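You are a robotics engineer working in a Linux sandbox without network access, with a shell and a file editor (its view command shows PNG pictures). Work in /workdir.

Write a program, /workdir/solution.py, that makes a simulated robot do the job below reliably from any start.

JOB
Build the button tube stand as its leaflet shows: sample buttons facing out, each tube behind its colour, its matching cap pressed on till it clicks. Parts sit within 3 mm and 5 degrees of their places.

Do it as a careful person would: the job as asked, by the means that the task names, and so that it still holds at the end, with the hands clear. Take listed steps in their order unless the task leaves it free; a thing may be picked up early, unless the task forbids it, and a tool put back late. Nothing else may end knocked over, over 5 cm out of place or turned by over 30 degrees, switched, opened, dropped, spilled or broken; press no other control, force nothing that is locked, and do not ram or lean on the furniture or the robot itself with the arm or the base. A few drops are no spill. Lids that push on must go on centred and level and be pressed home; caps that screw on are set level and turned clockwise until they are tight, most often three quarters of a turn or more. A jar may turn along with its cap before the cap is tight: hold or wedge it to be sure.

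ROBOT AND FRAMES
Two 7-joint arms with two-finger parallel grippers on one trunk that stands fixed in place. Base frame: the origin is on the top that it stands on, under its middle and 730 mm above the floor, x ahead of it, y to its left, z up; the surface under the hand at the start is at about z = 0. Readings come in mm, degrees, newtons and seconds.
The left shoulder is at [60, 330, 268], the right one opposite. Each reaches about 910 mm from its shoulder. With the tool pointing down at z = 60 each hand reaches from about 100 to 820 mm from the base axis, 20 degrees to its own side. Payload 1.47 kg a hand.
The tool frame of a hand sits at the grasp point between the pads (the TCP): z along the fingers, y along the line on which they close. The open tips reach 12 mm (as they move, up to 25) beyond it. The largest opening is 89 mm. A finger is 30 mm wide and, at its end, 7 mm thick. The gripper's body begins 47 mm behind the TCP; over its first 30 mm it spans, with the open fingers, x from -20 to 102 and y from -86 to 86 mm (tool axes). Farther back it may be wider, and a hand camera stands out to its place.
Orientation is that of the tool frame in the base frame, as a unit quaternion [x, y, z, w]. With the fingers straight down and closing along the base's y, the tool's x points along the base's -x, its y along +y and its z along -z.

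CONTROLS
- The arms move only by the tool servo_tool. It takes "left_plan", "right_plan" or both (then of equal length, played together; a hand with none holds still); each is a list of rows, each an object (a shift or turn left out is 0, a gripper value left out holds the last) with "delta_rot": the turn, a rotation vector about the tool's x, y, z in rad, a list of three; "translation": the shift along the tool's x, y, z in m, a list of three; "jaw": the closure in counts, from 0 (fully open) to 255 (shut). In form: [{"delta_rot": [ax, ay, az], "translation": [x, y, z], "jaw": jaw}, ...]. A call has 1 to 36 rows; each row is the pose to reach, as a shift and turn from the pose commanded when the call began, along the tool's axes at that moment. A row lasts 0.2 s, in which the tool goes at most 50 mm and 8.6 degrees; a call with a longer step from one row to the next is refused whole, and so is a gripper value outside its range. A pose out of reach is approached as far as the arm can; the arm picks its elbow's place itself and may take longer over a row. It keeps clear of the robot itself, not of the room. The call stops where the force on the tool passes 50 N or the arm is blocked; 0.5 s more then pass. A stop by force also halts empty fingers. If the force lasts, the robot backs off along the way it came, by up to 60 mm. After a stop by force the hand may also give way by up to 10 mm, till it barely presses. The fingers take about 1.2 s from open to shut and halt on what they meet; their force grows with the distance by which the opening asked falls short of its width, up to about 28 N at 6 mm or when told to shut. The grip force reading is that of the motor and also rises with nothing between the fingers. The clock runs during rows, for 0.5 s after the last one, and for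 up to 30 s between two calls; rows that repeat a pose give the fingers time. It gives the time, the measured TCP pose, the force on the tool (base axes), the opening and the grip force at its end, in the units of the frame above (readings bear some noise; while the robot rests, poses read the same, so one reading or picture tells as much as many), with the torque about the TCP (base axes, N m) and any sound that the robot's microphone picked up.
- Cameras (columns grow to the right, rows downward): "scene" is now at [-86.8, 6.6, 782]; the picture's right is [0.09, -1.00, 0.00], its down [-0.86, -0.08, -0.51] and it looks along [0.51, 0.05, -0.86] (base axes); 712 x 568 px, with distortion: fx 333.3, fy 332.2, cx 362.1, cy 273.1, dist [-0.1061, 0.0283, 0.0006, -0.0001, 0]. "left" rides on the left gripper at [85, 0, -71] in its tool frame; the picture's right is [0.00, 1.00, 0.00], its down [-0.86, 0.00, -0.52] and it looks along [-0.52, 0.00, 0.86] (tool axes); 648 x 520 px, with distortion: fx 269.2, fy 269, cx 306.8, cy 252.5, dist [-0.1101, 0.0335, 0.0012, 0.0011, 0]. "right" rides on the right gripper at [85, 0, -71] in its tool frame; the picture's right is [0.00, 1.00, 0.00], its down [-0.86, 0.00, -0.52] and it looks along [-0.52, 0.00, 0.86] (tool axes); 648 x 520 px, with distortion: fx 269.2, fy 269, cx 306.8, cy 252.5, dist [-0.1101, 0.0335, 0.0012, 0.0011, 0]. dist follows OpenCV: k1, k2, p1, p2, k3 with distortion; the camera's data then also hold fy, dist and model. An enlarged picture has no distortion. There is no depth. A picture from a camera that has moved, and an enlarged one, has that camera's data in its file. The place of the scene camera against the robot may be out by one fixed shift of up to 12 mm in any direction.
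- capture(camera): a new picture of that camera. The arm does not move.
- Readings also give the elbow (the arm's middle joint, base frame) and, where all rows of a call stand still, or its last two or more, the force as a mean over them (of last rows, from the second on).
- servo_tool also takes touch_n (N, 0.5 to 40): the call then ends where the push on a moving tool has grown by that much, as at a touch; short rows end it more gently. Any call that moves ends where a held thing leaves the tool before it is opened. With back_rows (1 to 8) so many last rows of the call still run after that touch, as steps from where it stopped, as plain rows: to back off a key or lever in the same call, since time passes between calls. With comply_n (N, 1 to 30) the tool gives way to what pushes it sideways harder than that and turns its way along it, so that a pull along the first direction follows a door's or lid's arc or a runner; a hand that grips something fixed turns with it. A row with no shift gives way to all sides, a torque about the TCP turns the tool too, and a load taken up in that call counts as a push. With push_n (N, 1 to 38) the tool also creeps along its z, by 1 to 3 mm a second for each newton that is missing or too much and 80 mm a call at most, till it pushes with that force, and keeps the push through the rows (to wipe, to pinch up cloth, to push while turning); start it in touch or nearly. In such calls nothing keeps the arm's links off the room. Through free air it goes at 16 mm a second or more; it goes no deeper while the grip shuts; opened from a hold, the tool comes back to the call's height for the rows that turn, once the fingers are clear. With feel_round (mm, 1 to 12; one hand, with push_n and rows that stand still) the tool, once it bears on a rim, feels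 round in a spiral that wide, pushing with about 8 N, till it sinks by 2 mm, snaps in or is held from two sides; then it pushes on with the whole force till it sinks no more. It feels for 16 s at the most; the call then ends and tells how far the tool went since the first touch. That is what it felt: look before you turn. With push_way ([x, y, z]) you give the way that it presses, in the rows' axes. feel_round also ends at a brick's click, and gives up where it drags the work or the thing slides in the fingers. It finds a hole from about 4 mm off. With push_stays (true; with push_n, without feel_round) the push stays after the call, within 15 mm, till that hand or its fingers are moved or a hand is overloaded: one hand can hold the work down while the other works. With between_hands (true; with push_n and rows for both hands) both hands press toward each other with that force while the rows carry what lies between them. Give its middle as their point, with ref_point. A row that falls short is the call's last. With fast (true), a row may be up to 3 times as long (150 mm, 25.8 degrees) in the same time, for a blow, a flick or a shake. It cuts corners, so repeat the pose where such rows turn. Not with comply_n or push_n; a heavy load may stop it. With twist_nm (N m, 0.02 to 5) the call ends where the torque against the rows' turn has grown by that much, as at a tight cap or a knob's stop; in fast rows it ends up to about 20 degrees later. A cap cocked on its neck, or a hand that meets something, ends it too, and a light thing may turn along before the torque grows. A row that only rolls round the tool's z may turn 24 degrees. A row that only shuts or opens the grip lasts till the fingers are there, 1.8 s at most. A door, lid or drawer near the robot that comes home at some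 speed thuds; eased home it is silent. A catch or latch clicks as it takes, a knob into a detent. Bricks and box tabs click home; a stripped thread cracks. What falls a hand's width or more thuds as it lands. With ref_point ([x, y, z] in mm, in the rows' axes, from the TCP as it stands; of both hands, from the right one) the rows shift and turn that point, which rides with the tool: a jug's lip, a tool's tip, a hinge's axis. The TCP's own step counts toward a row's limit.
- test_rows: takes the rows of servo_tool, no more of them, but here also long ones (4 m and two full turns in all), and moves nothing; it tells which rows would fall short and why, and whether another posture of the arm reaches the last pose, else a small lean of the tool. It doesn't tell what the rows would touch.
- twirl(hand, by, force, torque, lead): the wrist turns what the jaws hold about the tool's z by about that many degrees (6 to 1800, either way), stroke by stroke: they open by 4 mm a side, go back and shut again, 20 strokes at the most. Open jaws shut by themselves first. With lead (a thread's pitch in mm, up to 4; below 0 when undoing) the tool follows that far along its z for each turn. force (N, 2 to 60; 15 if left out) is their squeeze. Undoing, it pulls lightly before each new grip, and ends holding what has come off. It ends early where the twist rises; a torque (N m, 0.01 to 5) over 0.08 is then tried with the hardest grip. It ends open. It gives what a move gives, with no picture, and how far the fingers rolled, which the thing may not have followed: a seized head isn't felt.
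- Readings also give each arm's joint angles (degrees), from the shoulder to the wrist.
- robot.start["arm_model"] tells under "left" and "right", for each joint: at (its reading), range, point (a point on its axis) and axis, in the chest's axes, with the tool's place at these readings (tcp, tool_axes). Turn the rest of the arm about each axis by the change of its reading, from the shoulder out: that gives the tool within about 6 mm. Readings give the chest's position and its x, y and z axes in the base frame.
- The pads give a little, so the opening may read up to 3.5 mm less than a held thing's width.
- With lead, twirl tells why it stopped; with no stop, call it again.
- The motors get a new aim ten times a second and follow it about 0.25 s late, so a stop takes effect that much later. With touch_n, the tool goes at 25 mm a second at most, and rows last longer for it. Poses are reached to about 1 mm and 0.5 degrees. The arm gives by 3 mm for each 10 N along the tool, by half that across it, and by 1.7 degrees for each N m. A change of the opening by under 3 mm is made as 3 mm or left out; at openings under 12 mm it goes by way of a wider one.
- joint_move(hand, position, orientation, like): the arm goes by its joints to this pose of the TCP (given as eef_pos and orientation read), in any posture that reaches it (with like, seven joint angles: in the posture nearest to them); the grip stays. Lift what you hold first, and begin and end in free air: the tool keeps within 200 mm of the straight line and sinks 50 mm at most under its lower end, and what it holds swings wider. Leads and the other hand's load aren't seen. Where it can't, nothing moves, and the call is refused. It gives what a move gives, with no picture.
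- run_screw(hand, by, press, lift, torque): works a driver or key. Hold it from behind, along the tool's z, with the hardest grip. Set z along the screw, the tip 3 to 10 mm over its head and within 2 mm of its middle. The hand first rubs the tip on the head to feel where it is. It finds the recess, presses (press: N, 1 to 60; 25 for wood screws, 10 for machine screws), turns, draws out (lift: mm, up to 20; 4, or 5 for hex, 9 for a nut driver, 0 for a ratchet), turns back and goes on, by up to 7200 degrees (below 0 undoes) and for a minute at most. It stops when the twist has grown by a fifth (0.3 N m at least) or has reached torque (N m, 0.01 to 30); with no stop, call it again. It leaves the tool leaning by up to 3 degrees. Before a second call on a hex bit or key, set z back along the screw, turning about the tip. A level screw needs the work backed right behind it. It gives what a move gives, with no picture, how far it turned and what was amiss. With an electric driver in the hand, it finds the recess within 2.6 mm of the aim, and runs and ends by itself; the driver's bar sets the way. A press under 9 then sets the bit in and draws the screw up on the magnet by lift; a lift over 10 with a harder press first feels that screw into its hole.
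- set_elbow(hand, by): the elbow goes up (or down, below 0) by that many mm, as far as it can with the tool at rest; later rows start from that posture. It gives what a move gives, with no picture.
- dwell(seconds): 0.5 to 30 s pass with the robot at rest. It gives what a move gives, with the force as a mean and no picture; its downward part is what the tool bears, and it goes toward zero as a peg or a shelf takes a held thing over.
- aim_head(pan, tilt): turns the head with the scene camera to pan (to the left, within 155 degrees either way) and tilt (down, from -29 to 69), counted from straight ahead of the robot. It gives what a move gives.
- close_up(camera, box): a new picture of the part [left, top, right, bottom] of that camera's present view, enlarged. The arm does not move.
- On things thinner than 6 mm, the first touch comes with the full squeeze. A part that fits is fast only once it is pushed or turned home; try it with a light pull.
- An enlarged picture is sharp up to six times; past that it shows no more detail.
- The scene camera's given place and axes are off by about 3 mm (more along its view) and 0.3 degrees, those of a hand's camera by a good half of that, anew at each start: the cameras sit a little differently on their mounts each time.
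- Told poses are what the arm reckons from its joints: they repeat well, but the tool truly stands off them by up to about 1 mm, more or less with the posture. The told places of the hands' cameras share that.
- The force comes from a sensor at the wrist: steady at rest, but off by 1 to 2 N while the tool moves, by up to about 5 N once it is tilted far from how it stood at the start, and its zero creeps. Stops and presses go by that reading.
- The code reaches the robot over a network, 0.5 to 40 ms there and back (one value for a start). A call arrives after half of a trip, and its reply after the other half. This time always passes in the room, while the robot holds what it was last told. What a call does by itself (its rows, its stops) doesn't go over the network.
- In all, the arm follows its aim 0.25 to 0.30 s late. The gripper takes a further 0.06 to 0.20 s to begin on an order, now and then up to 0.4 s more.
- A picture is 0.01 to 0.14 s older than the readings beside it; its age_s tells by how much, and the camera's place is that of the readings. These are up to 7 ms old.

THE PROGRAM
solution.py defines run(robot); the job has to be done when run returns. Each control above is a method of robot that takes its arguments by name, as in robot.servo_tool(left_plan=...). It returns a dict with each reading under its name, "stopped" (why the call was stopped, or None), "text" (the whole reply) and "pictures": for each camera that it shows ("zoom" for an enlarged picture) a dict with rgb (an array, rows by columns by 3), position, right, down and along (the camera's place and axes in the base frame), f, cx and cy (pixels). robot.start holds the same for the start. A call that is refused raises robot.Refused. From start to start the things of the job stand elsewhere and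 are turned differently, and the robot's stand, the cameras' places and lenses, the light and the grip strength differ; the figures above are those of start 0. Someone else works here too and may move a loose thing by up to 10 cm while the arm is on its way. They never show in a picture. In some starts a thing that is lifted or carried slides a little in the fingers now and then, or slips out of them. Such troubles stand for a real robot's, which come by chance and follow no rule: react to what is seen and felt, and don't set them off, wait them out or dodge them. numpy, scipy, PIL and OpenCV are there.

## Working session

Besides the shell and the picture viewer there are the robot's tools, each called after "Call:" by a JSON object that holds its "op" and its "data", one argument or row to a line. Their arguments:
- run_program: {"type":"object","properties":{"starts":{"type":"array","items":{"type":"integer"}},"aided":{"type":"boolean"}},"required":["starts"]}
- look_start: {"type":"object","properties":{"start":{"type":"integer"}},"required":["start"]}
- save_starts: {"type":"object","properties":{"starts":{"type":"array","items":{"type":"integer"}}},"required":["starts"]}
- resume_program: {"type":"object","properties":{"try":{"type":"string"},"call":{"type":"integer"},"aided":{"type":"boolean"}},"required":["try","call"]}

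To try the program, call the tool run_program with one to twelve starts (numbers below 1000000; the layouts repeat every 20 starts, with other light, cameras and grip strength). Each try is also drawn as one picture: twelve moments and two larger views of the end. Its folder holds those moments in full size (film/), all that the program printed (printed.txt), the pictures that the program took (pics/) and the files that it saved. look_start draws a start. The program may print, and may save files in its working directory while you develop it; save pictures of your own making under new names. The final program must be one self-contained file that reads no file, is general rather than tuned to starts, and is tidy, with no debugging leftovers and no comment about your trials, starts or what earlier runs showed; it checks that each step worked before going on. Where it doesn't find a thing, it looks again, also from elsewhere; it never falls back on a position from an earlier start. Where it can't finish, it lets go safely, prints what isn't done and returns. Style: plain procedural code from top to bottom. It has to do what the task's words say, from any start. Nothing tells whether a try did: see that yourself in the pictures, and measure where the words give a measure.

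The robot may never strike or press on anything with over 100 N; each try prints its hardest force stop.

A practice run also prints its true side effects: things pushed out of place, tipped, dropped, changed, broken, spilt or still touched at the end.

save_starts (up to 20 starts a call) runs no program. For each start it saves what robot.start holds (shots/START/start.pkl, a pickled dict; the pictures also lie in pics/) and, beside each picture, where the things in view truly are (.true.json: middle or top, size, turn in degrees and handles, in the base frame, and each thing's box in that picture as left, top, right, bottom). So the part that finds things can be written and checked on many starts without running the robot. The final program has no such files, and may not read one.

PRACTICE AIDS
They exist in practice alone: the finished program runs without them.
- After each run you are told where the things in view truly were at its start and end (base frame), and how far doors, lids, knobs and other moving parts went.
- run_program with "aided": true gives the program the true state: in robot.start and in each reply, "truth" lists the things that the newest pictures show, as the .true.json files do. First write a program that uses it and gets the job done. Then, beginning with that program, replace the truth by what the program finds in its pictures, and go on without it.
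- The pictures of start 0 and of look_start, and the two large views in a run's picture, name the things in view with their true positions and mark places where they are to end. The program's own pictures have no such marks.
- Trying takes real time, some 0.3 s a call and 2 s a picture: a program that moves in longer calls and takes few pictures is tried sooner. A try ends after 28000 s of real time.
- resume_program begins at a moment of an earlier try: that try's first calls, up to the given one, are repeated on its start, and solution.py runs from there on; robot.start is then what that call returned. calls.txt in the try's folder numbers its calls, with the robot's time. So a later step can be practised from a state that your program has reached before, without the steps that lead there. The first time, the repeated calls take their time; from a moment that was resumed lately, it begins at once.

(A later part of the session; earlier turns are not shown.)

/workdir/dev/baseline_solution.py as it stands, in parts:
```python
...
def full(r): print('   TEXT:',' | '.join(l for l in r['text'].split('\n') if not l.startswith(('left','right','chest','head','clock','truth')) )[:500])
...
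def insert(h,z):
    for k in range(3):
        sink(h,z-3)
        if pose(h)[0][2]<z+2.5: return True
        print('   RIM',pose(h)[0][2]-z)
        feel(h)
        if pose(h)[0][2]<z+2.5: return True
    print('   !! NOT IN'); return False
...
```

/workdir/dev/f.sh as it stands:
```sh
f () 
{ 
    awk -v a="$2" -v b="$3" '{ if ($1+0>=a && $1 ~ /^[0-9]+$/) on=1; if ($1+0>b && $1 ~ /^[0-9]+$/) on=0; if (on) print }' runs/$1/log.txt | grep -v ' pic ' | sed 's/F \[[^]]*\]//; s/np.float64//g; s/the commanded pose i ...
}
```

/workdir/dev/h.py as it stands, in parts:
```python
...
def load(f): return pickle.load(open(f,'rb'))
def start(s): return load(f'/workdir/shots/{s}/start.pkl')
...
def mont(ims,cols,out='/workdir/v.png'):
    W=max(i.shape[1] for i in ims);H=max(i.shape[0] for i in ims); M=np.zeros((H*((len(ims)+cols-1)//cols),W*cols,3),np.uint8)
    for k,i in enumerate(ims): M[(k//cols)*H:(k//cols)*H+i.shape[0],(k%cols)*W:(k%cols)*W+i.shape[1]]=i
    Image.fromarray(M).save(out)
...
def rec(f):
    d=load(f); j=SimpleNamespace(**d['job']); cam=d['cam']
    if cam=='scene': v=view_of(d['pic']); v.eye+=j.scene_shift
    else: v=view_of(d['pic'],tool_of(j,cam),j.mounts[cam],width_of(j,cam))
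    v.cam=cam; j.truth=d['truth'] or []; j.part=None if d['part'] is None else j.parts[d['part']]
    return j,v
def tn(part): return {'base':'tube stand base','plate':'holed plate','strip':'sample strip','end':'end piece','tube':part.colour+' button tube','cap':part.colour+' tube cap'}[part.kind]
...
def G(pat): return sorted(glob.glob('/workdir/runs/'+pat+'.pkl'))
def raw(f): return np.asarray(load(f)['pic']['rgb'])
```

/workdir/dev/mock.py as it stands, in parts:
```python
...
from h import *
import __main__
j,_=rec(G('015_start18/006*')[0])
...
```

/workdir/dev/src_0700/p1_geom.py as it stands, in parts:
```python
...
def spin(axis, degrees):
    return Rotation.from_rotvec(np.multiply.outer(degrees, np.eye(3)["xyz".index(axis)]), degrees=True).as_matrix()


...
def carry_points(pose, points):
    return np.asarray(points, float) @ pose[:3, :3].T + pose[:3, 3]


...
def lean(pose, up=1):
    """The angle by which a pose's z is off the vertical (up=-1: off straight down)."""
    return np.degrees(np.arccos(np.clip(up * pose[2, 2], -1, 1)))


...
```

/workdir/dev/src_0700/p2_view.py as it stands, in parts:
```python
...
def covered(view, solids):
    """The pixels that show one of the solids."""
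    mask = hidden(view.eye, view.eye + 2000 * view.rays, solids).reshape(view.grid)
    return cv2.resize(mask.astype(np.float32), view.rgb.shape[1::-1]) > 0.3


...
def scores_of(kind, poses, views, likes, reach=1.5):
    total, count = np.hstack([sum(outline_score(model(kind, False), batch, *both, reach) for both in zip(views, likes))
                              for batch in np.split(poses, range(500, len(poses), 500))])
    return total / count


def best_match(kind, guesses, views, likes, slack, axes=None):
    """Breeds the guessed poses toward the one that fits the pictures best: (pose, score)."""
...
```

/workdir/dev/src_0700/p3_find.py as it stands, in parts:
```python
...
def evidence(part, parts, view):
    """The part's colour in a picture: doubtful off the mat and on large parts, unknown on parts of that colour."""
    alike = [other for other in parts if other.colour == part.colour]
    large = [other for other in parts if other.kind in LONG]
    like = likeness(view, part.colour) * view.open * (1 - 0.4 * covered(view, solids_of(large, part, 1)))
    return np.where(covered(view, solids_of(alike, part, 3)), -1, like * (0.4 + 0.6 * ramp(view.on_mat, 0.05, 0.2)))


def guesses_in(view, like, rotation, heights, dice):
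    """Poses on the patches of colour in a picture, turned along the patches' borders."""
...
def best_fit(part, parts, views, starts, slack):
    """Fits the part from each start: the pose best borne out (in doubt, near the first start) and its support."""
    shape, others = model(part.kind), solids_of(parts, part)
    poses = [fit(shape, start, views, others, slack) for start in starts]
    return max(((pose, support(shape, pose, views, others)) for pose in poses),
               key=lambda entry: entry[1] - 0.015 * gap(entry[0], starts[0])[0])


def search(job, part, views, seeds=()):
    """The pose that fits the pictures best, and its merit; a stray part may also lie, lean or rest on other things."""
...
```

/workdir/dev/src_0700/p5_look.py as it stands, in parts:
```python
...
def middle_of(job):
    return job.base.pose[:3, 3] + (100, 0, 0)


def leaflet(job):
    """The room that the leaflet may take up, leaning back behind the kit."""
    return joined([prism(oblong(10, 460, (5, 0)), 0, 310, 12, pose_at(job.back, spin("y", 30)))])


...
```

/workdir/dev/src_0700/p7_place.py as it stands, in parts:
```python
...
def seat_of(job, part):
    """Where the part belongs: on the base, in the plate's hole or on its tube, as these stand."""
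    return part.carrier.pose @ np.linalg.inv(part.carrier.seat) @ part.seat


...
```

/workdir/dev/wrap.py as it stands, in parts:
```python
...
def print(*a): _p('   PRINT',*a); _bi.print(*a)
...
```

```bash
cd /workdir; cat dev/drop.py dev/xA.py dev/xB.py dev/h.py dev/lg.py; ls dev
```

```text
# ======== drop experiments
_rng=None
_play=play
def play(job,hand,rows,goal,**o):
    global _rng
    if _rng is None: _rng=np.random.default_rng(int(abs(job.robot.start['left_eef_pos'][0]*977+job.mounts['left'][0]*1e4)))
    st=[f.name for f in _tb.extract_stack()]
    if job.hold and 'bring' in st and _D['index'] in _D['drops']:
        if _D.get('plan') is None: _D['plan']=_rng.uniform(*_D.get('range',(1,12)))
        last=np.linalg.norm((goal@job.hold.pose-seat_of(job,job.hold.part))[:2,3])<np.hypot(*HANDLING[job.hold.part.kind].aside)+3
        if _D['plan']<len(rows) or last:
            k=int(_D['plan']) if _D['plan']<len(rows) else int(_rng.integers(len(rows)))
            rows=rows[:k+3]; rows[k]['jaw']=jaw_counts(job.hold.width+16); _D['drops'].remove(_D['index']); _D['plan']=None
            _p('   !! DROP',job.hold.part.name,'row',k); _play(job,hand,rows,goal,**o); command(job,'dwell',seconds=1); return
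        _D['plan']-=len(rows)
    _play(job,hand,rows,goal,**o)
_b2=build_in
def build_in(job,part):
    i=[p is part for p in job.parts].index(True)
    if i>_D['until']: return False
    if i in _D.get('skip',()): part.pose0=part.pose; return True
    return _b2(job,part)
def run(robot):
    try:
        job=new_job(robot); survey(job)
        for i,part in enumerate(job.parts):
            if i==0 or i in _D.get('skip',()) or i>_D['until'] or not part.carrier.seated: continue
            if build_in(job,part): part.pose,part.seated=seat_of(job,part),True
            else: _bi.print('FAILED',part.name)
        for hand in SIDE: park(job,hand)
    except Exception: _p('CRASH',_tb.format_exc()); _bi.print('CRASH',_tb.format_exc()[-200:])
def print(*a): _p('   PRINT',*a)
_D.update(drops=[1,2,3,4,4],until=4,cap=1300,range=(1,12))
_D.update(drops=[4,5,6,7,8,9,10,11],until=11,cap=1500,range=(1,18))
import pickle,glob,sys,time,json,os,re
src=''.join(open(f).read() for f in sorted(glob.glob('/workdir/src/p*.py')))
exec(compile(src,'/tmp/all.py','exec')); open('/tmp/all.py','w').write(src)
from PIL import Image
np.set_printoptions(precision=2,suppress=True,linewidth=200)
def load(f): return pickle.load(open(f,'rb'))
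def start(s): return load(f'/workdir/shots/{s}/start.pkl')
def tool_in(st,h): return pose_at(st[h+'_eef_pos'],Rotation.from_quat(st[h+'_orientation']).as_matrix())
def draw(view,items,scale=1,box=None):
    im=np.clip(view.rgb,0,255).astype(np.uint8); im=cv2.resize(im,None,fx=scale,fy=scale,interpolation=cv2.INTER_CUBIC)
    for shape,pose,*o in items:
        P,a,off,w,_=edge_offsets(shape,pose,view,(o[0] if o else []),1.0)
        for u in (project(view,P)+.5)*scale-.5: cv2.circle(im,tuple(int(v) for v in np.rint(u*8)),8,(0,255,0),-1,cv2.LINE_AA,3)
    if box is not None: im=im[box[1]*scale:box[3]*scale,box[0]*scale:box[2]*scale]
    return im
def mont(ims,cols,out='/workdir/v.png'):
    W=max(i.shape[1] for i in ims);H=max(i.shape[0] for i in ims); M=np.zeros((H*((len(ims)+cols-1)//cols),W*cols,3),np.uint8)
    for k,i in enumerate(ims): M[(k//cols)*H:(k//cols)*H+i.shape[0],(k%cols)*W:(k%cols)*W+i.shape[1]]=i
    Image.fromarray(M).save(out)
def eul(p): return Rotation.from_matrix(p[:3,:3]).as_euler('xyz',degrees=True)
def finger_mount(v,opening):
    v.hand=[]
    sh=block_model(hand_blocks(opening)[:1],1.5)
    P,w,a,b,o=np.moveaxis(sh.edges,1,0); e=CAMERA_PLACE-P
    keep=(((a*e).sum(1)>0)!=((b*e).sum(1)>0))&(P[:,2]>-4); sh.edges=sh.edges[keep]
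    p=fit(sh,v.tool,[v],[],[3,3,3,0,0,0],v.tool[:3,:3],reaches=(5,4,3,2,1.2,.8))
    return CAMERA_PLACE-(p[:3,3]-v.tool[:3,3])@v.tool[:3,:3]
_m={}
BIAS=np.array([.7,0,-1.3])
def mounts(s):
    if s not in _m:
        st=start(s); _m[s]={h:finger_mount(view_of(st['pictures'][h],tool_in(st,h),opening=st[h+'_gripper_width']),st[h+'_gripper_width'])+BIAS for h in SIDE}
    return _m[s]
def snum(f): return int(re.search(r'start(\d+)',f)[1])
def pview(f,cal=True):
    p=load(f)
    if p['cam']=='scene': v=view_of(p)
    else: v=view_of(p,pose_at(p['tcp'],p['R']),mounts(snum(f))[p['cam']] if cal else CAMERA_PLACE,p['width'])
    v.truth=p.get('truth'); v.cam=p['cam']; v.width=p.get('width'); return v
def tpose(t): return pose_at(t['centre'],spin('z',t['yaw']+90))
def files(k,runs='01[12]'): return sorted(glob.glob(f'/workdir/runs/{runs}_start*/*{k}*.pkl'))
def rec(f):
    d=load(f); j=SimpleNamespace(**d['job']); cam=d['cam']
    if cam=='scene': v=view_of(d['pic']); v.eye+=j.scene_shift
    else: v=view_of(d['pic'],tool_of(j,cam),j.mounts[cam],width_of(j,cam))
    v.cam=cam; j.truth=d['truth'] or []; j.part=None if d['part'] is None else j.parts[d['part']]
    return j,v
def tn(part): return {'base':'tube stand base','plate':'holed plate','strip':'sample strip','end':'end piece','tube':part.colour+' button tube','cap':part.colour+' tube cap'}[part.kind]
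def tru(j,part,pose=None):
    pose=part.pose if pose is None else pose
    L=[t for t in j.truth if t['name']==tn(part)]
    return min(L,key=lambda t:np.linalg.norm(pose[:3,3]-t['centre'])) if L else None
def G(pat): return sorted(glob.glob('/workdir/runs/'+pat+'.pkl'))
def raw(f): return np.asarray(load(f)['pic']['rgb'])
import sys,re
for d in sys.argv[1:]:
    print('####',d); t=open(d+'/log.txt').read(); 
    for blk in t.split('\n== ')[1:]:
        L=blk.split('\n'); out=[]
        for l in L[1:]:
            l=re.sub(r'\s+',' ',l.replace('array','')).strip()
            if l.startswith('search'):
                m=re.search(r'merit (\S+) \(\(\[(.*?)\]\).*?(err \[.*?\]|no truth)(?: yaw (\S+) tilt (\S+))?',l)
                if m: out.append(f"S{m[1]}@{[round(float(v)) for v in m[2].split(',')]} e{[round(float(v)) for v in m[3][5:-1].split()] if m[3][0]=='e' else '?'} t{m[5]}".replace(', ',','))
                else: out.append('S-none')
            elif 'DROP' in l: out.append('DROP')
            elif l.startswith('track') and 'None' in l: out.append('notrack:'+l.split()[-3])
            elif l.startswith('!! pick'): out.append('PICKFAIL')
            elif l.startswith('!! hand_over'): out.append('HO:'+l[-5:].strip())
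            elif l.startswith('!! lift_by'): out.append('LIFT')
            elif l.startswith('RIM'): out.append('RIM')
            elif l.startswith('!! lower'): out.append('LOWERFAIL')
            elif l.startswith('!! found_in_seat') and 'True' in l: out.append('INSEAT')
            elif l.startswith('check'): out.append('OK' if ' True ' in l else 'x')
            elif 'left the tool' in l: out.append('SLIP')
            elif 'passed its limit' in l or 'blocked' in l or 'REFUSED' in l or 'CRASH' in l: out.append('<<'+l[:5]+l[l.find('stopped'):][:60]+'>>')
        if out!=['OK']: print(L[0]+':',' '.join(out))
a1.py
ba1.py
baseline_solution.py
cal0.pkl
colstat.py
drop.py
e1.py
e2.py
e3.py
e4.py
e5.py
e6.py
e7.py
f.sh
h.py
kin.py
lg.py
lg.sh
mock.py
mont.py
res.py
src_0400
src_0520
src_0600
src_0700
state.py
t1.py
t10.py
t11.py
t12.py
t13.py
t14.py
t15.py
t16.py
t17.py
t18.py
t19.py
t2.py
t20.py
t21.py
t22.py
t23.py
t24.py
t3.py
t30.py
t31.py
t32.py
t33.py
t34.py
t35.py
t36.py
t37.py
t38.py
t39.py
t4.py
t40.py
t41.py
t42.py
t43.py
t44.py
t45.py
t46.py
t47.py
t48.py
t5.py
t6.py
t7.py
t8.py
t9.py
vis.py
wrap.py
xA.py
xB.py
xD.py
xP.py
xS.py
xlib.py
```

```bash
cd /workdir; python dev/lg.py runs/025_start* | cut -c1-700; grep -n -B3 -A4 "REFUSED" runs/025_start2[0-7]/log.txt | sed 's/F \[[^]]*\]//; s/np.float64//g' | cut -c1-220 | head -70; cat dev/kin.py
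```

```text
#### runs/025_start20
end piece: DROP x S0.53@[213,191,44] e[1,1,0] t0.0/0 OK
end piece: DROP x S0.38@[144,-213,39] e[4,0,8] t14.2/113 S0.45@[474,108,39] e[222,-45,-17] t12.1/0 S0.35@[480,-38,48] e[228,-191,-8] t8.7/0 S0.35@[146,-213,38] e[6,0,7] t13.3/113 <<REFUSd>> S0.34@[137,-207,43] e[-3,6,12] t25.8/113
holed plate: DROP x S0.70@[331,1,26] e[1,1,0] t0.0/0 S0.64@[331,0,25] e[1,0,-1] t0.6/0 PICKFAIL S0.79@[331,0,25] e[1,0,-1] t0.3/0 PICKFAIL S0.86@[330,1,26] e[0,1,0] t0.2/0 PICKFAIL S0.80@[331,0,25] e[1,0,-1] t0.3/0 LIFT S0.80@[331,0,25] e[1,0,-1] t0.4/0 LIFT S0.78@[331,0,25] e[1,0,-1] t0.3/0 LIFT S0.79@[332,0,25] e[2,0,-1] t0.4/0 LIFT S0.80@[331,0,25] e[1,0,-1] t0.3/0
sample strip: DROP x S0.35@[320,-2,28] e[5,-1,-10] t52.4/90 S0.47@[316,-1,39] e[0,0,1] t87.5/90 HO:True DROP x S0.28@[306,-5,33] e[13,-2,-5] t41.2/75 S0.12@[304,-24,31] e[8,-21,-6] t0.0/75 S0.43@[294,-3,39] e[-1,0,1] t69.4/75 S0.41@[295,-3,39] e[0,0,0] t73.3/75 <<454 lstopped in row 3 (left hand): the force on the tool passed i>> LIFT S0.45@[356,0,35] e[-2,0,-3] t75.0/90 HO:False S0.62@[368,0,34] e[0,0,0] t60.4/61 LIFT <<CRASH:>>
#### runs/025_start21
end piece: DROP x S0.33@[275,-177,39] e[4,-98,0] t14.2/90 S0.46@[524,210,44] e[254,-85,-1] t13.1/0 S0.36@[528,95,36] e[257,174,-3] t5.7/90 S0.31@[258,-177,41] e[-13,-98,2] t18.7/90 S0.33@[261,-185,44] e[-10,-106,6] t0.0/90
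end piece: DROP x S0.65@[265,243,44] e[1,0,0] t0.0/0 OK
holed plate: DROP x S0.76@[406,50,26] e[1,0,0] t0.0/0 x S0.26@[189,87,29] e[-115,37,-36] t118.1/5 S0.40@[523,70,44] e[219,20,-21] t77.5/5 S0.43@[527,65,42] e[223,15,-23] t85.2/5 PICKFAIL S0.40@[530,59,43] e[226,9,-22] t89.4/5 PICKFAIL S0.43@[527,58,43] e[223,8,-22] t85.2/5 PICKFAIL S0.47@[527,58,44] e[223,8,-21] t84.9/5 notrack:plate PICKFAIL S0.48@[527,58,44] e[223,8,-21] t84.9/5 PICKFAIL S0.43@[527,55,42] e[223,5,-23] t85.3/5 PICKFAIL S0.41@[527,69,44] e[223,19,-21] t94.7/5
sample strip: DROP DROP notrack:base x S0.51@[530,48,13] e[2,0,2] t90.0/113 LIFT S0.79@[406,56,24] e[4,-1,0] t90.1/90 HO:True notrack:base x S0.88@[491,51,39] e[1,0,8] t0.4/0 notrack:base x S0.88@[490,51,38] e[0,-1,7] t1.7/0 notrack:base x S0.81@[490,51,31] e[0,0,0] t0.4/0 notrack:base x S0.99@[491,51,32] e[1,0,1] t0.5/0 notrack:base x S1.00@[491,52,31] e[1,3,0] t0.4/0 notrack:base x S1.03@[491,49,33] e[1,0,2] t0.4/0
#### runs/025_start22
end piece: DROP x S0.52@[236,212,23] e[0,-1,0] t102.6/103 HO:True OK
end piece: DROP x S0.58@[283,-198,27] e[0,-2,0] t89.3/90 <<REFUSd>> PICKFAIL S0.74@[282,-198,27] e[-1,-2,0] t89.7/90 <<REFUSd>> PICKFAIL S0.74@[282,-198,27] e[-1,-2,0] t89.8/90 <<REFUSd>> PICKFAIL S0.75@[282,-198,27] e[-1,-2,0] t89.7/90 <<REFUSd>> PICKFAIL S0.75@[282,-198,27] e[-1,-2,0] t89.8/90 <<REFUSd>> PICKFAIL S0.74@[282,-198,27] e[-1,-2,0] t89.8/90 <<REFUSd>> PICKFAIL S0.74@[282,-198,27] e[-1,-2,0] t89.7/90 <<REFUSd>> PICKFAIL S0.74@[282,-198,27] e[-1,-2,0] t89.8/90
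holed plate: DROP x S0.69@[324,-6,26] e[-1,-1,0] t0.0/0 S0.72@[324,-6,26] e[-1,-1,0] t0.0/0 LIFT S0.86@[324,-6,26] e[-1,-1,0] t0.5/0 LIFT S0.87@[324,-6,27] e[-1,-1,1] t0.5/0 LIFT S0.86@[324,-6,26] e[-1,-1,0] t0.5/0 LIFT S0.86@[324,-6,26] e[-1,-1,0] t0.5/0 LIFT S0.86@[324,-6,26] e[-1,-1,0] t0.5/0 LIFT S0.87@[324,-6,26] e[-1,-1,0] t0.5/0 LIFT S0.83@[324,-6,26] e[-1,-1,0] t0.6/0
sample strip: DROP x S0.32@[112,20,8] e[4,-1,5] t86.1/90 S0.26@[111,20,13] e[3,-1,10] t90.0/90 S0.55@[108,20,2] e[0,-1,-1] t89.1/90 PICKFAIL S0.58@[109,20,3] e[1,-1,0] t91.0/90 HO:True DROP x S0.49@[350,3,53] e[11,1,-1] t27.8/0 S0.66@[339,0,56] e[-1,-2,3] t0.9/0 OK
#### runs/025_start23
end piece: DROP x S0.52@[219,194,28] e[0,-1,-1] t65.5/65 <<REFUSd>> PICKFAIL S0.64@[219,194,27] e[0,0,-2] t65.2/65 <<REFUSd>> PICKFAIL <<66 r stopped (right hand): the force on the tool passed its limit>> <<REFUSd>> <<71 r stopped (right hand): the arm was blocked; the commanded pos>> S0.64@[219,194,27] e[0,-1,-2] t65.2/65 <<REFUSd>> PICKFAIL <<REFUSd>> S0.63@[218,194,28] e[-1,-1,-1] t65.1/65 <<REFUSd>> PICKFAIL S0.64@[219,194,28] e[0,-1,-1] t65.1/65 <<REFUSd>> PICKFAIL <<110 rstopped (right hand): the force on the tool passed its limit>> <<REFUSd>> <<115 rstopped (right hand): the arm was blocked; the commanded pos>> S0.65@[218,194,28] e[-1,-1,-1] t65.0/65 <<REFUSd>> PICKFAIL <<126 rstopped
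end piece: DROP x S0.55@[222,-245,44] e[1,-1,0] t0.0/0 S0.57@[221,-245,44] e[0,-1,0] t0.0/0 <<REFUSd>> OK
holed plate: DROP x S0.71@[328,-2,26] e[0,0,0] t0.0/0 S0.74@[328,-2,26] e[0,0,0] t0.0/0 PICKFAIL S0.88@[328,-2,26] e[0,0,0] t0.5/0 PICKFAIL S0.87@[328,-2,26] e[0,0,0] t0.6/0 PICKFAIL S0.89@[328,-2,26] e[0,0,0] t0.6/0 LIFT S0.90@[328,-2,26] e[0,0,0] t0.5/0 LIFT S0.91@[328,-2,26] e[0,0,0] t0.6/0 LIFT S0.88@[328,-2,26] e[0,0,0] t0.6/0 LIFT S0.88@[328,-2,26] e[0,0,0] t0.6/0
sample strip: DROP DROP x S0.85@[440,0,32] e[1,0,2] t1.1/0 OK
#### runs/025_start24
end piece: DROP x S0.58@[214,191,44] e[1,1,0] t0.0/0 OK
end piece: DROP x S0.41@[206,-191,25] e[0,2,-5] t82.6/65 <<REFUSd>> PICKFAIL <<104 lstopped (left hand): the arm was blocked; the commanded pose>> <<109 lstopped (left hand): the arm was blocked (hand on something >> S0.52@[206,-191,25] e[0,2,-5] t81.9/65 <<REFUSd>> PICKFAIL <<120 lstopped (left hand): the arm was blocked; the commanded pose>> <<125 lstopped (left hand): the arm was blocked (hand on something >> S0.55@[206,-192,31] e[0,1,1] t65.1/65 <<REFUSd>> PICKFAIL <<136 lstopped (left hand): the arm was blocked (hand on something >> <<141 lstopped (left hand): the arm was blocked (hand on something >> S0.71@[206,-192,31] e[0,1,1] t65.0/65 <<REFUSd>> PICKFAIL <<153 lstopped (left hand): 
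holed plate: DROP x S0.71@[357,2,26] e[1,1,0] t0.0/0 x S0.26@[146,34,36] e[-106,35,-24] t75.3/7 S0.37@[472,263,36] e[220,264,-24] t101.6/7 S0.40@[479,222,35] e[227,223,-25] t90.0/7 S0.23@[162,138,30] e[-90,139,-30] t55.6/7 S0.24@[162,136,29] e[-90,137,-31] t58.8/7
sample strip: DROP x S0.77@[373,2,24] e[-1,1,0] t89.0/90 HO:True DROP x notrack:base S0.38@[240,0,21] e? tNone S0.29@[240,0,21] e? tNone S0.39@[240,1,21] e? tNone S0.25@[226,0,21] e? tNone S0.42@[240,1,21] e? tNone S0.49@[303,1,30] e[0,1,2] t32.4/35 S0.53@[302,0,29] e[0,0,1] t34.2/35 LIFT S0.75@[342,-2,25] e[-1,1,1] t88.1/90 HO:True OK
#### runs/025_start25
end piece: DROP x S0.54@[277,-143,31] e[0,0,1] t66.6/65 HO:True OK
end piece: DROP x S0.56@[270,296,44] e[0,0,0] t0.0/0 S0.60@[270,296,44] e[0,0,0] t0.0/0 RIM OK
holed plate: DROP x S0.75@[378,48,26] e[-1,0,0] t0.0/0 S0.72@[379,48,26] e[0,0,0] t0.0/0 PICKFAIL S0.89@[379,48,26] e[0,0,0] t0.7/0 PICKFAIL S0.88@[379,48,26] e[0,0,0] t0.7/0 PICKFAIL S0.88@[378,48,26] e[-1,0,0] t0.7/0 PICKFAIL S0.87@[379,48,26] e[0,0,0] t0.7/0 LIFT S0.88@[379,48,26] e[0,0,0] t0.8/0 LIFT S0.89@[379,48,26] e[0,0,0] t0.8/0 LIFT S0.89@[379,48,25] e[0,0,-1] t0.8/0
sample strip: DROP DROP x S0.67@[466,48,13] e[8,-2,-11] t90.0/90 S0.82@[458,50,24] e[0,0,0] t89.1/90 HO:True OK
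#### runs/025_start26
end piece: DROP x S0.51@[266,-409,44] e[0,2,0] t0.0/0 RIM OK
end piece: DROP x S0.50@[270,46,43] e[0,2,-2] t3.0/0 S0.52@[270,46,45] e[0,2,0] t3.1/0 OK
holed plate: DROP x S0.61@[377,-199,26] e[0,2,0] t0.0/0 S0.60@[377,-199,25] e[0,2,-1] t0.3/0 PICKFAIL S0.75@[377,-199,25] e[0,2,-1] t0.4/0 PICKFAIL S0.76@[377,-199,25] e[0,2,-1] t0.4/0 PICKFAIL S0.73@[377,-199,25] e[0,2,-1] t0.4/0 LIFT S0.76@[377,-199,25] e[0,2,-1] t0.4/0 LIFT S0.74@[377,-199,25] e[0,2,-1] t0.4/0 LIFT S0.75@[377,-199,25] e[0,2,-1] t0.3/0 LIFT S0.73@[377,-199,25] e[0,2,-1] t0.4/0
sample strip: DROP x S0.52@[388,-197,38] e[-1,2,0] t89.6/90 S0.56@[388,-197,37] e[-1,2,-1] t87.9/90 HO:True DROP OK
#### runs/025_start27
end piece: DROP x S0.30@[427,154,44] e[154,162,6] t0.0/90 S0.44@[523,2,42] e[250,10,3] t13.2/90 S0.36@[536,15,33] e[263,23,-6] t89.9/90 S0.30@[278,89,42] e[5,97,3] t6.1/90 S0.32@[441,271,32] e[168,279,-7] t88.0/90
end piece: DROP x S0.56@[263,-334,44] e[0,0,0] t0.0/0 RIM OK
holed plate: DROP x S0.83@[404,-149,26] e[0,0,0] t0.0/0 S0.75@[404,-149,26] e[0,0,0] t0.0/0 x S0.28@[194,-89,35] e[-111,60,-30] t69.5/5 S0.46@[524,-192,35] e[219,-43,-30] t77.8/5 S0.37@[531,-203,50] e[226,-54,-15] t79.6/5 S0.28@[190,104,29] e[-115,253,-36] t111.0/5 S0.37@[203,74,35] e[-102,223,-30] t94.8/5
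sample strip: DROP OK
runs/025_start20/log.txt-185-  140 r 300.9 joint at [ 300.2 -450.   329.5] hd 270.0 ln 0.2  w 87.6 J [ -27  -42    1  135    0   86 -117]   
runs/025_start20/log.txt-186-   pic 141 040_end_piece_relocate_scene
runs/025_start20/log.txt-187-   search end piece merit 0.35 (array([ 145.77, -213.15,   38.28]), array([  0.6 , -13.31,   0.  ])) err [ 5.77 -0.15  7.28] yaw -1.00 tilt 13.3/113
runs/025_start20/log.txt:188:   REFUSED joint_move it found no way there; nothing moved
runs/025_start20/log.txt-189-  142 l 315.5 servo at [ 230.5 -234.7  221.9] hd 90.2 ln 0.0  w 88.3 J [-57 -50 102  84  48  85 -44]   
runs/025_start20/log.txt-190-  143 l 316.4 servo at [ 231.5 -235.5  222.2] hd 90.2 ln 0.3  w 88.3 J [-57 -50 102  84  48  85 -44]   
runs/025_start20/log.txt-191-   pic 144 041_end_piece_relocate_left
runs/025_start20/log.txt-192-  145 l 317.3 servo at [ 231.3 -235.9  221.9] hd 90.2 ln 0.3  w 88.3 J [-57 -50 103  83  48  85 -44]   
--
runs/025_start22/log.txt-156-   !! relocate end piece True
runs/025_start22/log.txt-157-   !! found_in_seat end piece False
runs/025_start22/log.txt-158-   grip (False, (66.0), (0.1), (-32.1))
runs/025_start22/log.txt:159:   REFUSED joint_move it found no way there; nothing moved
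runs/025_start22/log.txt-160-  114 l 226.2 servo at [ 268.8 -192.8  210.8] hd 3.2 ln 28.1  w 88.0 J [ 53  57  51  45 -43 119 -92]   
runs/025_start22/log.txt-161-  115 l 227.5 servo at [ 268.8 -192.7  210.7] hd 3.2 ln 28.1  w 65.9 J [ 53  57  51  45 -43 119 -92]   
runs/025_start22/log.txt-162-   !! pick end piece False
runs/025_start22/log.txt-163-   !! take end piece False
--
runs/025_start22/log.txt-177-   !! relocate end piece True
runs/025_start22/log.txt-178-   !! found_in_seat end piece False
runs/025_start22/log.txt-179-   grip (False, (66.0), (0.4), (-37.9))
runs/025_start22/log.txt:180:   REFUSED joint_move it found no way there; nothing moved
runs/025_start22/log.txt-181-  127 l 260.9 servo at [ 268.7 -193.3  210.5] hd 3.2 ln 28.4  w 88.0 J [ 54  57  50  43 -43 119 -92]   
runs/025_start22/log.txt-182-  128 l 262.2 servo at [ 268.8 -193.1  210.6] hd 3.1 ln 27.9  w 65.9 J [ 53  57  50  45 -43 118 -92]   
runs/025_start22/log.txt-183-   !! pick end piece False
runs/025_start22/log.txt-184-   !! take end piece False
--
runs/025_start22/log.txt-198-   !! relocate end piece True
runs/025_start22/log.txt-199-   !! found_in_seat end piece False
runs/025_start22/log.txt-200-   grip (False, (66.0), (0.3), (-43.9))
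runs/025_start22/log.txt:201:   REFUSED joint_move it found no way there; nothing moved
runs/025_start22/log.txt-202-  140 l 295.5 servo at [ 268.8 -193.1  210.8] hd 2.8 ln 28.2  w 88.0 J [ 54  58  51  43 -43 120 -93]   
runs/025_start22/log.txt-203-  141 l 296.9 servo at [ 269.  -193.   211.1] hd 2.8 ln 28.2  w 65.9 J [ 54  58  51  43 -43 120 -93]   
runs/025_start22/log.txt-204-   !! pick end piece False
runs/025_start22/log.txt-205-   !! take end piece False
--
runs/025_start22/log.txt-219-   !! relocate end piece True
runs/025_start22/log.txt-220-   !! found_in_seat end piece False
runs/025_start22/log.txt-221-   grip (False, (66.0), (0.4), (-49.9))
runs/025_start22/log.txt:222:   REFUSED joint_move it found no way there; nothing moved
runs/025_start22/log.txt-223-  153 l 329.4 servo at [ 269.3 -191.5  210.7] hd 3.3 ln 28.3  w 88.0 J [ 53  57  51  44 -43 119 -92]   
runs/025_start22/log.txt-224-  154 l 330.8 servo at [ 269.2 -191.5  210.8] hd 3.2 ln 28.2  w 65.9 J [ 53  57  51  44 -43 119 -92]   
runs/025_start22/log.txt-225-   !! pick end piece False
runs/025_start22/log.txt-226-   !! take end piece False
--
runs/025_start22/log.txt-240-   !! relocate end piece True
runs/025_start22/log.txt-241-   !! found_in_seat end piece False
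runs/025_start22/log.txt-242-   grip (False, (66.0), (0.5), (-55.6))
runs/025_start22/log.txt:243:   REFUSED joint_move it found no way there; nothing moved
runs/025_start22/log.txt-244-  166 l 363.3 servo at [ 268.1 -191.4  210.6] hd 3.0 ln 28.1  w 88.0 J [ 53  57  51  45 -42 119 -92]   
runs/025_start22/log.txt-245-  167 l 364.6 servo at [ 268.5 -192.   209.9] hd 3.0 ln 28.1  w 65.9 J [ 53  57  50  45 -42 119 -92]   
runs/025_start22/log.txt-246-   !! pick end piece False
runs/025_start22/log.txt-247-   !! take end piece False
--
runs/025_start22/log.txt-261-   !! relocate end piece True
runs/025_start22/log.txt-262-   !! found_in_seat end piece False
runs/025_start22/log.txt-263-   grip (False, (66.0), (0.3), (-61.9))
runs/025_start22/log.txt:264:   REFUSED joint_move it found no way there; nothing moved
runs/025_start22/log.txt-265-  179 l 397.7 servo at [ 269.3 -191.5  210.8] hd 3.2 ln 28.0  w 88.0 J [ 52  57  51  45 -42 119 -92]   
runs/025_start22/log.txt-266-  180 l 399.0 servo at [ 268.8 -192.4  210. ] hd 3.2 ln 28.0  w 65.9 J [ 53  57  50  45 -42 119 -92]   
runs/025_start22/log.txt-267-   !! pick end piece False
runs/025_start22/log.txt-268-   !! take end piece False
--
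runs/025_start22/log.txt-282-   !! relocate end piece True
runs/025_start22/log.txt-283-   !! found_in_seat end piece False
runs/025_start22/log.txt-284-   grip (False, (66.0), (0.4), (-67.7))
runs/025_start22/log.txt:285:   REFUSED joint_move it found no way there; nothing moved
runs/025_start22/log.txt-286-  192 l 432.6 servo at [ 268.8 -193.3  210.6] hd 3.0 ln 27.8  w 88.0 J [ 53  57  51  45 -43 119 -92]   
runs/025_start22/log.txt-287-  193 l 434.0 servo at [ 268.6 -193.2  210.5] hd 3.0 ln 27.9  w 65.9 J [ 53  57  51  45 -43 118 -92]   
runs/025_start22/log.txt-288-   !! pick end piece False
import numpy as np, pickle
from scipy.spatial.transform import Rotation as Rot
st=pickle.load(open('/workdir/shots/0/start.pkl','rb'))
def fk(h,q):
    m=st['arm_model'][h]; P=np.array(m['point']+[m['tcp']],float); A=np.array(m['axis'],float); Rt=np.array(m['tool_axes'],float).T
    for i in range(7):
        R=Rot.from_rotvec(A[i]/np.linalg.norm(A[i])*np.radians(q[i]-m['at'][i])).as_matrix()
        P[i+1:]=(P[i+1:]-P[i])@R.T+P[i]; A[i+1:]=A[i+1:]@R.T; Rt=R@Rt
    return P+[0,0,268.2],Rt
def swivel(h,q):
    P,_=fk(h,q); s,e,w=P[0],P[3],P[4]; a=(w-s)/np.linalg.norm(w-s); up=np.array([0,0,1])-a*a[2]; up/=np.linalg.norm(up); v=e-s
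    return np.degrees(np.arctan2(v@np.cross(a,up),v@up))
```

```bash
cd /workdir; ls runs/025_start21/*end_piece*relocate* | head -24; cat dev/t48.py | head -40; python - <<'E'
import sys; sys.path.insert(0,'dev')
from h import *
fs=G('025_start21/*end_piece_relocate*')[:4]+G('025_start27/*end_piece_relocate*')[:4]
mont([cv2.resize(raw(f),(486,390)) for f in fs],4)
E
```

```text
runs/025_start21/012_end_piece_relocate_left.pkl
runs/025_start21/013_end_piece_relocate_left.pkl
runs/025_start21/014_end_piece_relocate_left.pkl
runs/025_start21/015_end_piece_relocate_scene.pkl
runs/025_start21/016_end_piece_relocate_left.pkl
runs/025_start21/017_end_piece_relocate_left.pkl
runs/025_start21/018_end_piece_relocate_right.pkl
runs/025_start21/019_end_piece_relocate_right.pkl
runs/025_start21/020_end_piece_relocate_scene.pkl
runs/025_start21/021_end_piece_relocate_left.pkl
runs/025_start21/022_end_piece_relocate_left.pkl
runs/025_start21/023_end_piece_relocate_left.pkl
runs/025_start21/024_end_piece_relocate_scene.pkl
runs/025_start21/025_end_piece_relocate_left.pkl
runs/025_start21/026_end_piece_relocate_left.pkl
runs/025_start21/027_end_piece_relocate_right.pkl
runs/025_start21/028_end_piece_relocate_right.pkl
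runs/025_start21/029_end_piece_relocate_scene.pkl
runs/025_start21/030_end_piece_relocate_left.pkl
runs/025_start21/031_end_piece_relocate_left.pkl
runs/025_start21/032_end_piece_relocate_left.pkl
runs/025_start21/033_end_piece_relocate_scene.pkl
runs/025_start21/038_end_piece_relocate_left.pkl
runs/025_start21/039_end_piece_relocate_left.pkl
from h import *
ims=[]
for s,pat in ((20,'end_piece_relocate_scene'),(21,'end_piece_relocate_scene'),(22,'end_piece_relocate_scene'),(23,'end_piece_relocate_scene'),(24,'end_piece_relocate_scene'),(27,'end_piece_relocate_scene')):
    F=G(f'025_start{s}/*{pat}'); f=F[{20:1,22:1,24:1}.get(s,0)]
    ims.append(cv2.resize(raw(f),(600,480)))
mont(ims,3)
```

View /workdir/v.png

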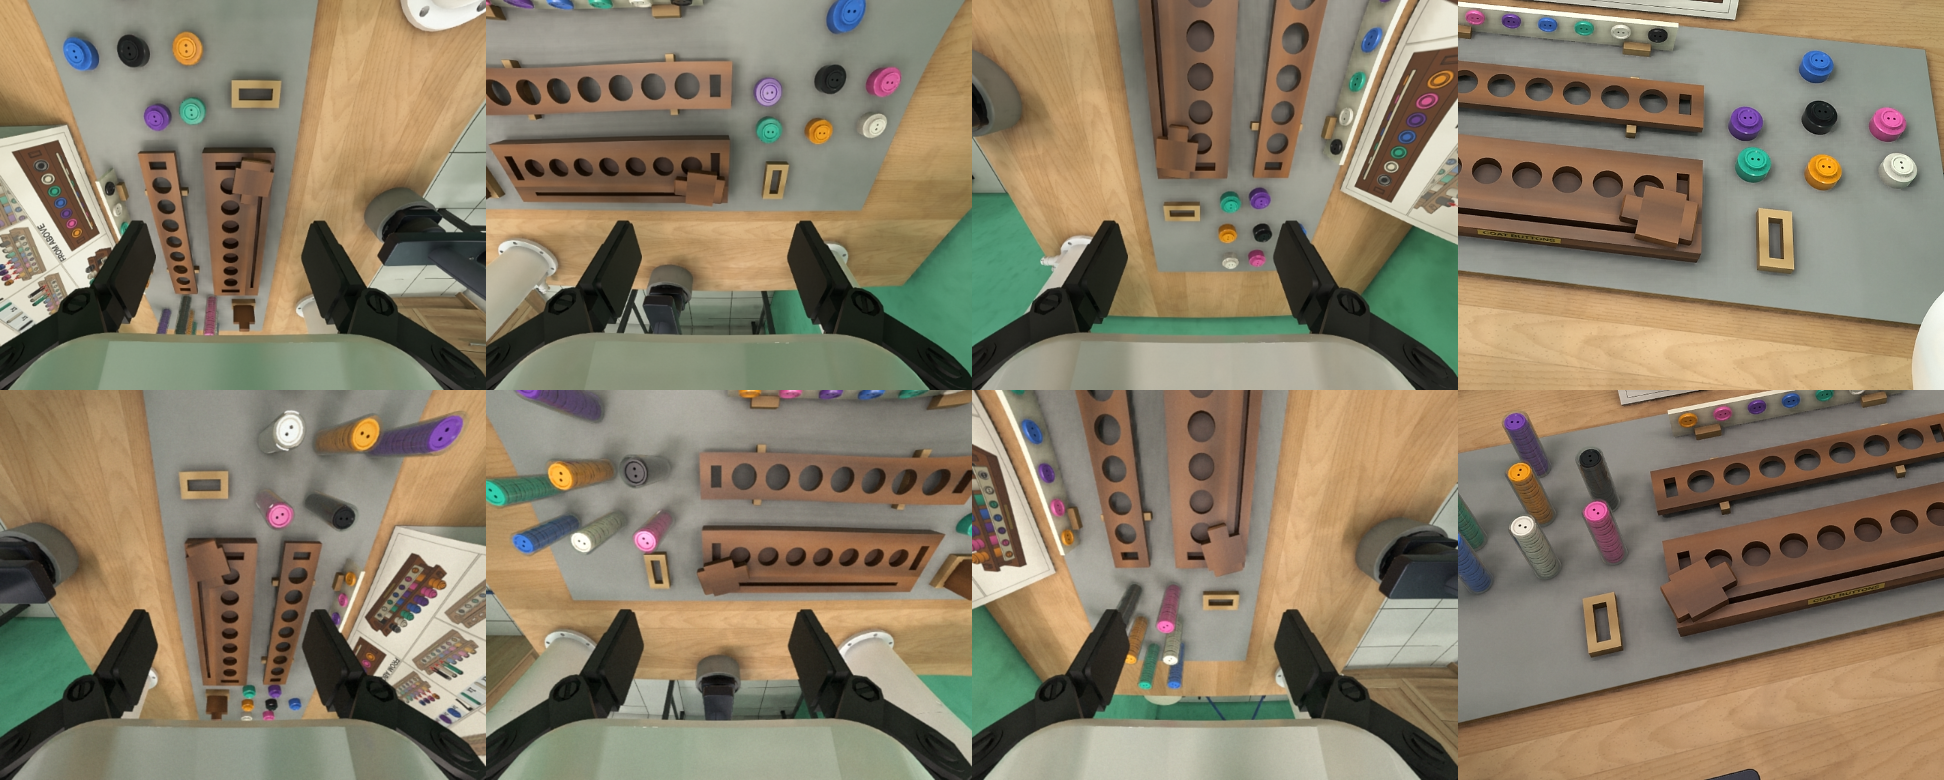

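```bash
cd /workdir; cat > dev/s1.py <<'E'
import sys; sys.path.insert(0,'/workdir/dev')
from h import *
def groups(pat):
    out=[];cur=[]
    for f in G(pat):
        if cur and (int(os.path.basename(f)[:3])!=int(os.path.basename(cur[-1])[:3])+1 or os.path.dirname(f)!=os.path.dirname(cur[-1])): cur=[]
        cur.append(f)
        if f.endswith('scene.pkl'): out.append(cur); cur=[]
    return out
def case(g):
    j,_=rec(g[-1]); views=[rec(f)[1] for f in g]
    if np.ndim(j.back)==0: j.back=np.array([j.back,middle_of(j)[1],0])
    for v in views: v.open&=~covered(v,leaflet(j).solids)
    T=[t for f in g for t in (load(f)['truth'] or []) if t['name']==tn(j.part)]
    if j.part.kind=='end':
        other=[p for p in j.parts if p.kind=='end' and p is not j.part][0]
        T=[t for t in T if np.linalg.norm(np.subtract(t['centre'],other.pose[:3,3]))>8]
    return j,views,(T[-1] if T else None)
def one(g):
    j,views,t=case(g); p=j.part; p.stray=True; t0=time.time()
    pose,m=search(j,p,views,[p.pose,seat_of(j,p)])
    e=None if t is None or pose is None else (carry_points(pose,(-2*(p.kind=='strip'),0,0))-t['centre']).round()
    return f"{g[0][14:45]:32s} n{len(g)} m {m:.2f} at {None if pose is None else pose[:3,3].round()} err {e} tilt {0 if pose is None else lean(pose):.0f}/{t and t['tilt']} {'' if e is not None and np.abs(e).max()<4 else 'BAD'} {time.time()-t0:.0f}s"
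if __name__=='__main__':
    from multiprocessing import Pool
    gs=[]
    for pat in sys.argv[2:]:
        seen={}
        for g in groups(pat):
            j,_=rec(g[-1])
            if j.part is None or j.part.seated: continue
            T=[tuple(np.round(np.array(t['centre'])/10)) for t in j.truth if t['name']==tn(j.part)]
            k=(os.path.dirname(g[0]),j.parts.index(j.part) if 0 else [q is j.part for q in j.parts].index(True))
            seen[k]=seen.get(k,0)+1
            if seen[k]<=int(sys.argv[1]): gs.append(g)
    with Pool(2) as P:
        for r in P.imap(one,gs): print(r,flush=True)
E
OMP_NUM_THREADS=1 python dev/s1.py 1 '025_*/*end_piece_relocate*' '025_*/*holed_plate_relocate*'
```

```text
025_start20/012_end_piece_reloc  n4 m 0.53 at [213. 191.  44.] err [ 1.  1. -1.] tilt 0/0  8s
025_start20/023_end_piece_reloc  n4 m 0.38 at [ 144. -213.   39.] err [ 4. -0.  8.] tilt 14/113 BAD 10s
025_start21/012_end_piece_reloc  n4 m 0.33 at [ 275. -177.   39.] err [  4. -98.  -0.] tilt 14/90 BAD 9s
025_start21/038_end_piece_reloc  n4 m 0.65 at [265. 243.  45.] err [ -6. 322.   6.] tilt 0/90 BAD 9s
025_start22/010_end_piece_reloc  n4 m 0.52 at [236. 212.  23.] err [ 0. -1.  0.] tilt 103/103  8s
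025_start22/022_end_piece_reloc  n4 m 0.58 at [ 283. -198.   27.] err [-0. -2. -0.] tilt 89/90  9s
025_start23/010_end_piece_reloc  n4 m 0.52 at [219. 194.  28.] err [-0. -1. -1.] tilt 65/65  8s
025_start23/053_end_piece_reloc  n4 m 0.55 at [ 222. -245.   44.] err [ 1. -1. -1.] tilt 0/0  9s
025_start24/012_end_piece_reloc  n4 m 0.58 at [214. 191.  44.] err [ 1.  1. -1.] tilt 0/0  8s
025_start24/021_end_piece_reloc  n4 m 0.41 at [ 206. -191.   25.] err [-0.  2. -5.] tilt 83/65 BAD 9s
025_start25/010_end_piece_reloc  n4 m 0.54 at [ 277. -143.   31.] err [0. 0. 1.] tilt 67/65  9s
025_start25/022_end_piece_reloc  n4 m 0.56 at [270. 296.  45.] err [ 0. -0. -0.] tilt 0/0  9s
025_start26/012_end_piece_reloc  n4 m 0.51 at [ 267. -409.   44.] err [-0.  2. -1.] tilt 0/0  9s
025_start26/023_end_piece_reloc  n4 m 0.50 at [270.  46.  43.] err [-0.  2. -2.] tilt 3/0  9s
025_start27/012_end_piece_reloc  n4 m 0.30 at [427. 154.  45.] err [154. 162.   6.] tilt 0/90 BAD 9s
025_start27/038_end_piece_reloc  n4 m 0.56 at [ 263. -334.   44.] err [-0. -0. -1.] tilt 0/0  9s
025_start20/049_holed_plate_rel  n4 m 0.70 at [331.   1.  26.] err [1. 1. 0.] tilt 0/0  15s
025_start21/047_holed_plate_rel  n4 m 0.76 at [406.  50.  26.] err [ 1.  0. -0.] tilt 0/0  16s
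025_start22/065_holed_plate_rel  n4 m 0.69 at [324.  -6.  26.] err [-1. -1.  0.] tilt 0/0  14s
025_start23/068_holed_plate_rel  n4 m 0.71 at [328.  -2.  26.] err [0. 0. 0.] tilt 0/0  14s
025_start24/062_holed_plate_rel  n4 m 0.71 at [357.   2.  26.] err [ 1.  1. -0.] tilt 0/0  16s
025_start25/037_holed_plate_rel  n4 m 0.75 at [378.  48.  26.] err [-1.  0. -0.] tilt 0/0  14s
025_start26/038_holed_plate_rel  n4 m 0.61 at [ 377. -199.   26.] err [-0.  2. -0.] tilt 0/0  15s
025_start27/049_holed_plate_rel  n4 m 0.83 at [ 404. -149.   26.] err [ 0. -0.  0.] tilt 0/0  15s
```

```bash
cd /workdir; cat > dev/s2.py <<'E'
import sys; sys.path.insert(0,'/workdir/dev')
from s1 import *
def one2(g):
    j,views,t=case(g); p=j.part; dice=np.random.default_rng(0)
    masked=[evidence(p,j.parts,v) for v in views]
    likes=[evidence(p,j.parts[1:],v) for v in views]
    out=[]
    for k in range(3):
        heights=np.full(3000,39.)
        guesses=np.concatenate([guesses_in(v,(m<0)*l,spin('x',90),heights,dice) for v,m,l in zip(views,masked,likes)])
        pose,sc=best_match('end',guesses,views,likes,[4,4,0,0,0,15])
        pose,share=best_fit(p,j.parts,views,[pose],np.full(6,3))
        s=scores_of('end',pose[None],views,likes)[0]
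        out.append(f"{pose[:3,3].round()} sc {s:.2f} sh {share:.2f} m {np.sqrt(s*share):.2f}")
    return g[0][14:35]+str(t and t['centre'])+' | '.join(out)
gs=[g for g in groups('025_*/*end_piece_relocate*') if re.search('start(20/012|21/012|21/021|22/010|24/012|26/012|27/012|27/016|27/021)',g[0])]
from multiprocessing import Pool
with Pool(2) as P:
    for r in P.imap(one2,gs): print(r,flush=True)
E
OMP_NUM_THREADS=1 python dev/s2.py
```

```text
025_start20/012_end_p[212.0, 190.0, 45.0][212. 167.  39.] sc 0.28 sh 0.28 m 0.28 | [233. 163.  39.] sc 0.28 sh 0.32 m 0.30 | [225. 169.  39.] sc 0.29 sh 0.29 m 0.29
025_start21/012_end_p[271.0, -79.0, 39.0][272. -79.  39.] sc 0.43 sh 0.72 m 0.56 | [272. -79.  39.] sc 0.43 sh 0.72 m 0.56 | [272. -79.  39.] sc 0.43 sh 0.72 m 0.56
025_start21/021_end_p[271.0, -79.0, 39.0][328. 186.  40.] sc 0.28 sh 0.23 m 0.26 | [328. 185.  40.] sc 0.28 sh 0.21 m 0.24 | [328. 185.  40.] sc 0.28 sh 0.20 m 0.24
025_start22/010_end_p[236.0, 213.0, 23.0][227. 118.  39.] sc 0.30 sh 0.37 m 0.34 | [222. 148.  39.] sc 0.28 sh 0.30 m 0.29 | [227. 118.  39.] sc 0.30 sh 0.37 m 0.33
025_start24/012_end_p[213.0, 190.0, 45.0][231. 164.  39.] sc 0.29 sh 0.32 m 0.31 | [232. 165.  39.] sc 0.29 sh 0.32 m 0.30 | [230. 165.  38.] sc 0.29 sh 0.33 m 0.31
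025_start26/012_end_p[267.0, -411.0, 45.0][ 313. -329.   39.] sc 0.32 sh 0.35 m 0.33 | [ 313. -329.   39.] sc 0.32 sh 0.34 m 0.33 | [ 313. -329.   39.] sc 0.32 sh 0.34 m 0.33
025_start27/012_end_p[273.0, -8.0, 39.0][274.  -8.  40.] sc 0.40 sh 0.53 m 0.46 | [274.  -8.  40.] sc 0.40 sh 0.53 m 0.46 | [274.  -8.  39.] sc 0.40 sh 0.54 m 0.46
025_start27/016_end_p[273.0, -8.0, 39.0][274.  -8.  39.] sc 0.39 sh 0.64 m 0.50 | [274.  -8.  39.] sc 0.39 sh 0.64 m 0.50 | [274.  -8.  39.] sc 0.40 sh 0.64 m 0.50
025_start27/021_end_p[273.0, -8.0, 39.0][326. -13.  39.] sc 0.34 sh 0.32 m 0.33 | [327. -13.  39.] sc 0.34 sh 0.33 m 0.33 | [329.  -8.  39.] sc 0.31 sh 0.32 m 0.32
```

```bash
cd /workdir; cat dev/res.py dev/xP.py; head -c 300 dev/state.py; echo; grep -n "pic .*holed_plate" runs/025_start25/log.txt | head -20; . dev/f.sh; grep -n "DROP" runs/025_start25/log.txt; head -5 runs/025_start25/calls.txt
```

```text
# ======== resume helper
def resumed(robot,f):
    d=_pk.load(open(f,'rb')); job=SimpleNamespace(**d['job']); job.robot=robot
    job.now=robot.dwell(seconds=0.5); _D['job']=job; _D['index']=d['part']; _D['tag']='r'
    job.scene=view_of(robot.capture(camera='scene')['pictures']['scene'])
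    return job,job.parts[d['part']]
def tshow(job,part,tag=''):
    r=command(job,'close_up',camera='scene',box=[float(v) for v in np.r_[project(job.scene,job.base.pose[:3,3]+(120,0,0))-[130,80],project(job.scene,job.base.pose[:3,3]+(120,0,0))+[130,80]]])
    _bi.print(tag,[(t['centre'],t['yaw'],t['tilt']) for t in r['truth'] if t['name']==_tn(part)])
def run(robot):
    job,part=resumed(robot,'state.bin'); job.back=np.array([job.back,0,0])
    print(relocate(job,part,[part.pose]))
    print(build_in(job,part))
    for h in SIDE: park(job,h)
    tshow(job,part)
import base64,io
_STATE=b'gASVji8AAAAAAAB9lCiMA3BpY5ROjANjYW2UjAVzY2VuZZSMA2pvYpR9lCiMBWhlYXJklIwAlIwEaG9sZJROjAZwYXJrZWSUj5QojARsZWZ0lIwFcmlnaHSUkIwLc2NlbmVfc2hpZnSUjBZudW1weS5fY29yZS5tdWx0aWFycmF5lIwMX3JlY29uc3RydWN0lJOUjAVudW1weZSMB25kYXJyYXmUk5RLAIWUQwFilIeUUpQoSwFLA4WUaBGMBWR0eXBllJOUjAJmOJSJiI
202:   pic 149 033_holed_plate_pick_left
210:   pic 157 034_holed_plate_set_in_left
217:   pic 164 035_holed_plate_set_in_left
225:   pic 169 036_holed_plate_build_in_right
228:   pic 171 037_holed_plate_relocate_right
230:   pic 173 038_holed_plate_relocate_right
232:   pic 175 039_holed_plate_relocate_right
234:   pic 177 040_holed_plate_relocate_scene
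238:   pic 180 041_holed_plate_relocate_left
240:   pic 182 042_holed_plate_relocate_left
242:   pic 184 043_holed_plate_relocate_left
244:   pic 186 044_holed_plate_relocate_scene
252:   pic 190 045_holed_plate_pick_left
263:   pic 198 046_holed_plate_build_in_right
268:   pic 202 047_holed_plate_relocate_left
270:   pic 204 048_holed_plate_relocate_left
272:   pic 206 049_holed_plate_relocate_left
274:   pic 208 050_holed_plate_relocate_scene
282:   pic 212 051_holed_plate_pick_left
293:   pic 220 052_holed_plate_build_in_right
50:   !! DROP end piece row 0
130:   !! DROP end piece row 2
208:   !! DROP holed plate row 1
452:   !! DROP sample strip row 3
454:   !! DROP sample strip row 7
1 2.2 s joint_move
2 5.1 s joint_move
3 5.1 s capture
4 8.2 s joint_move
5 8.9 s servo_tool
```

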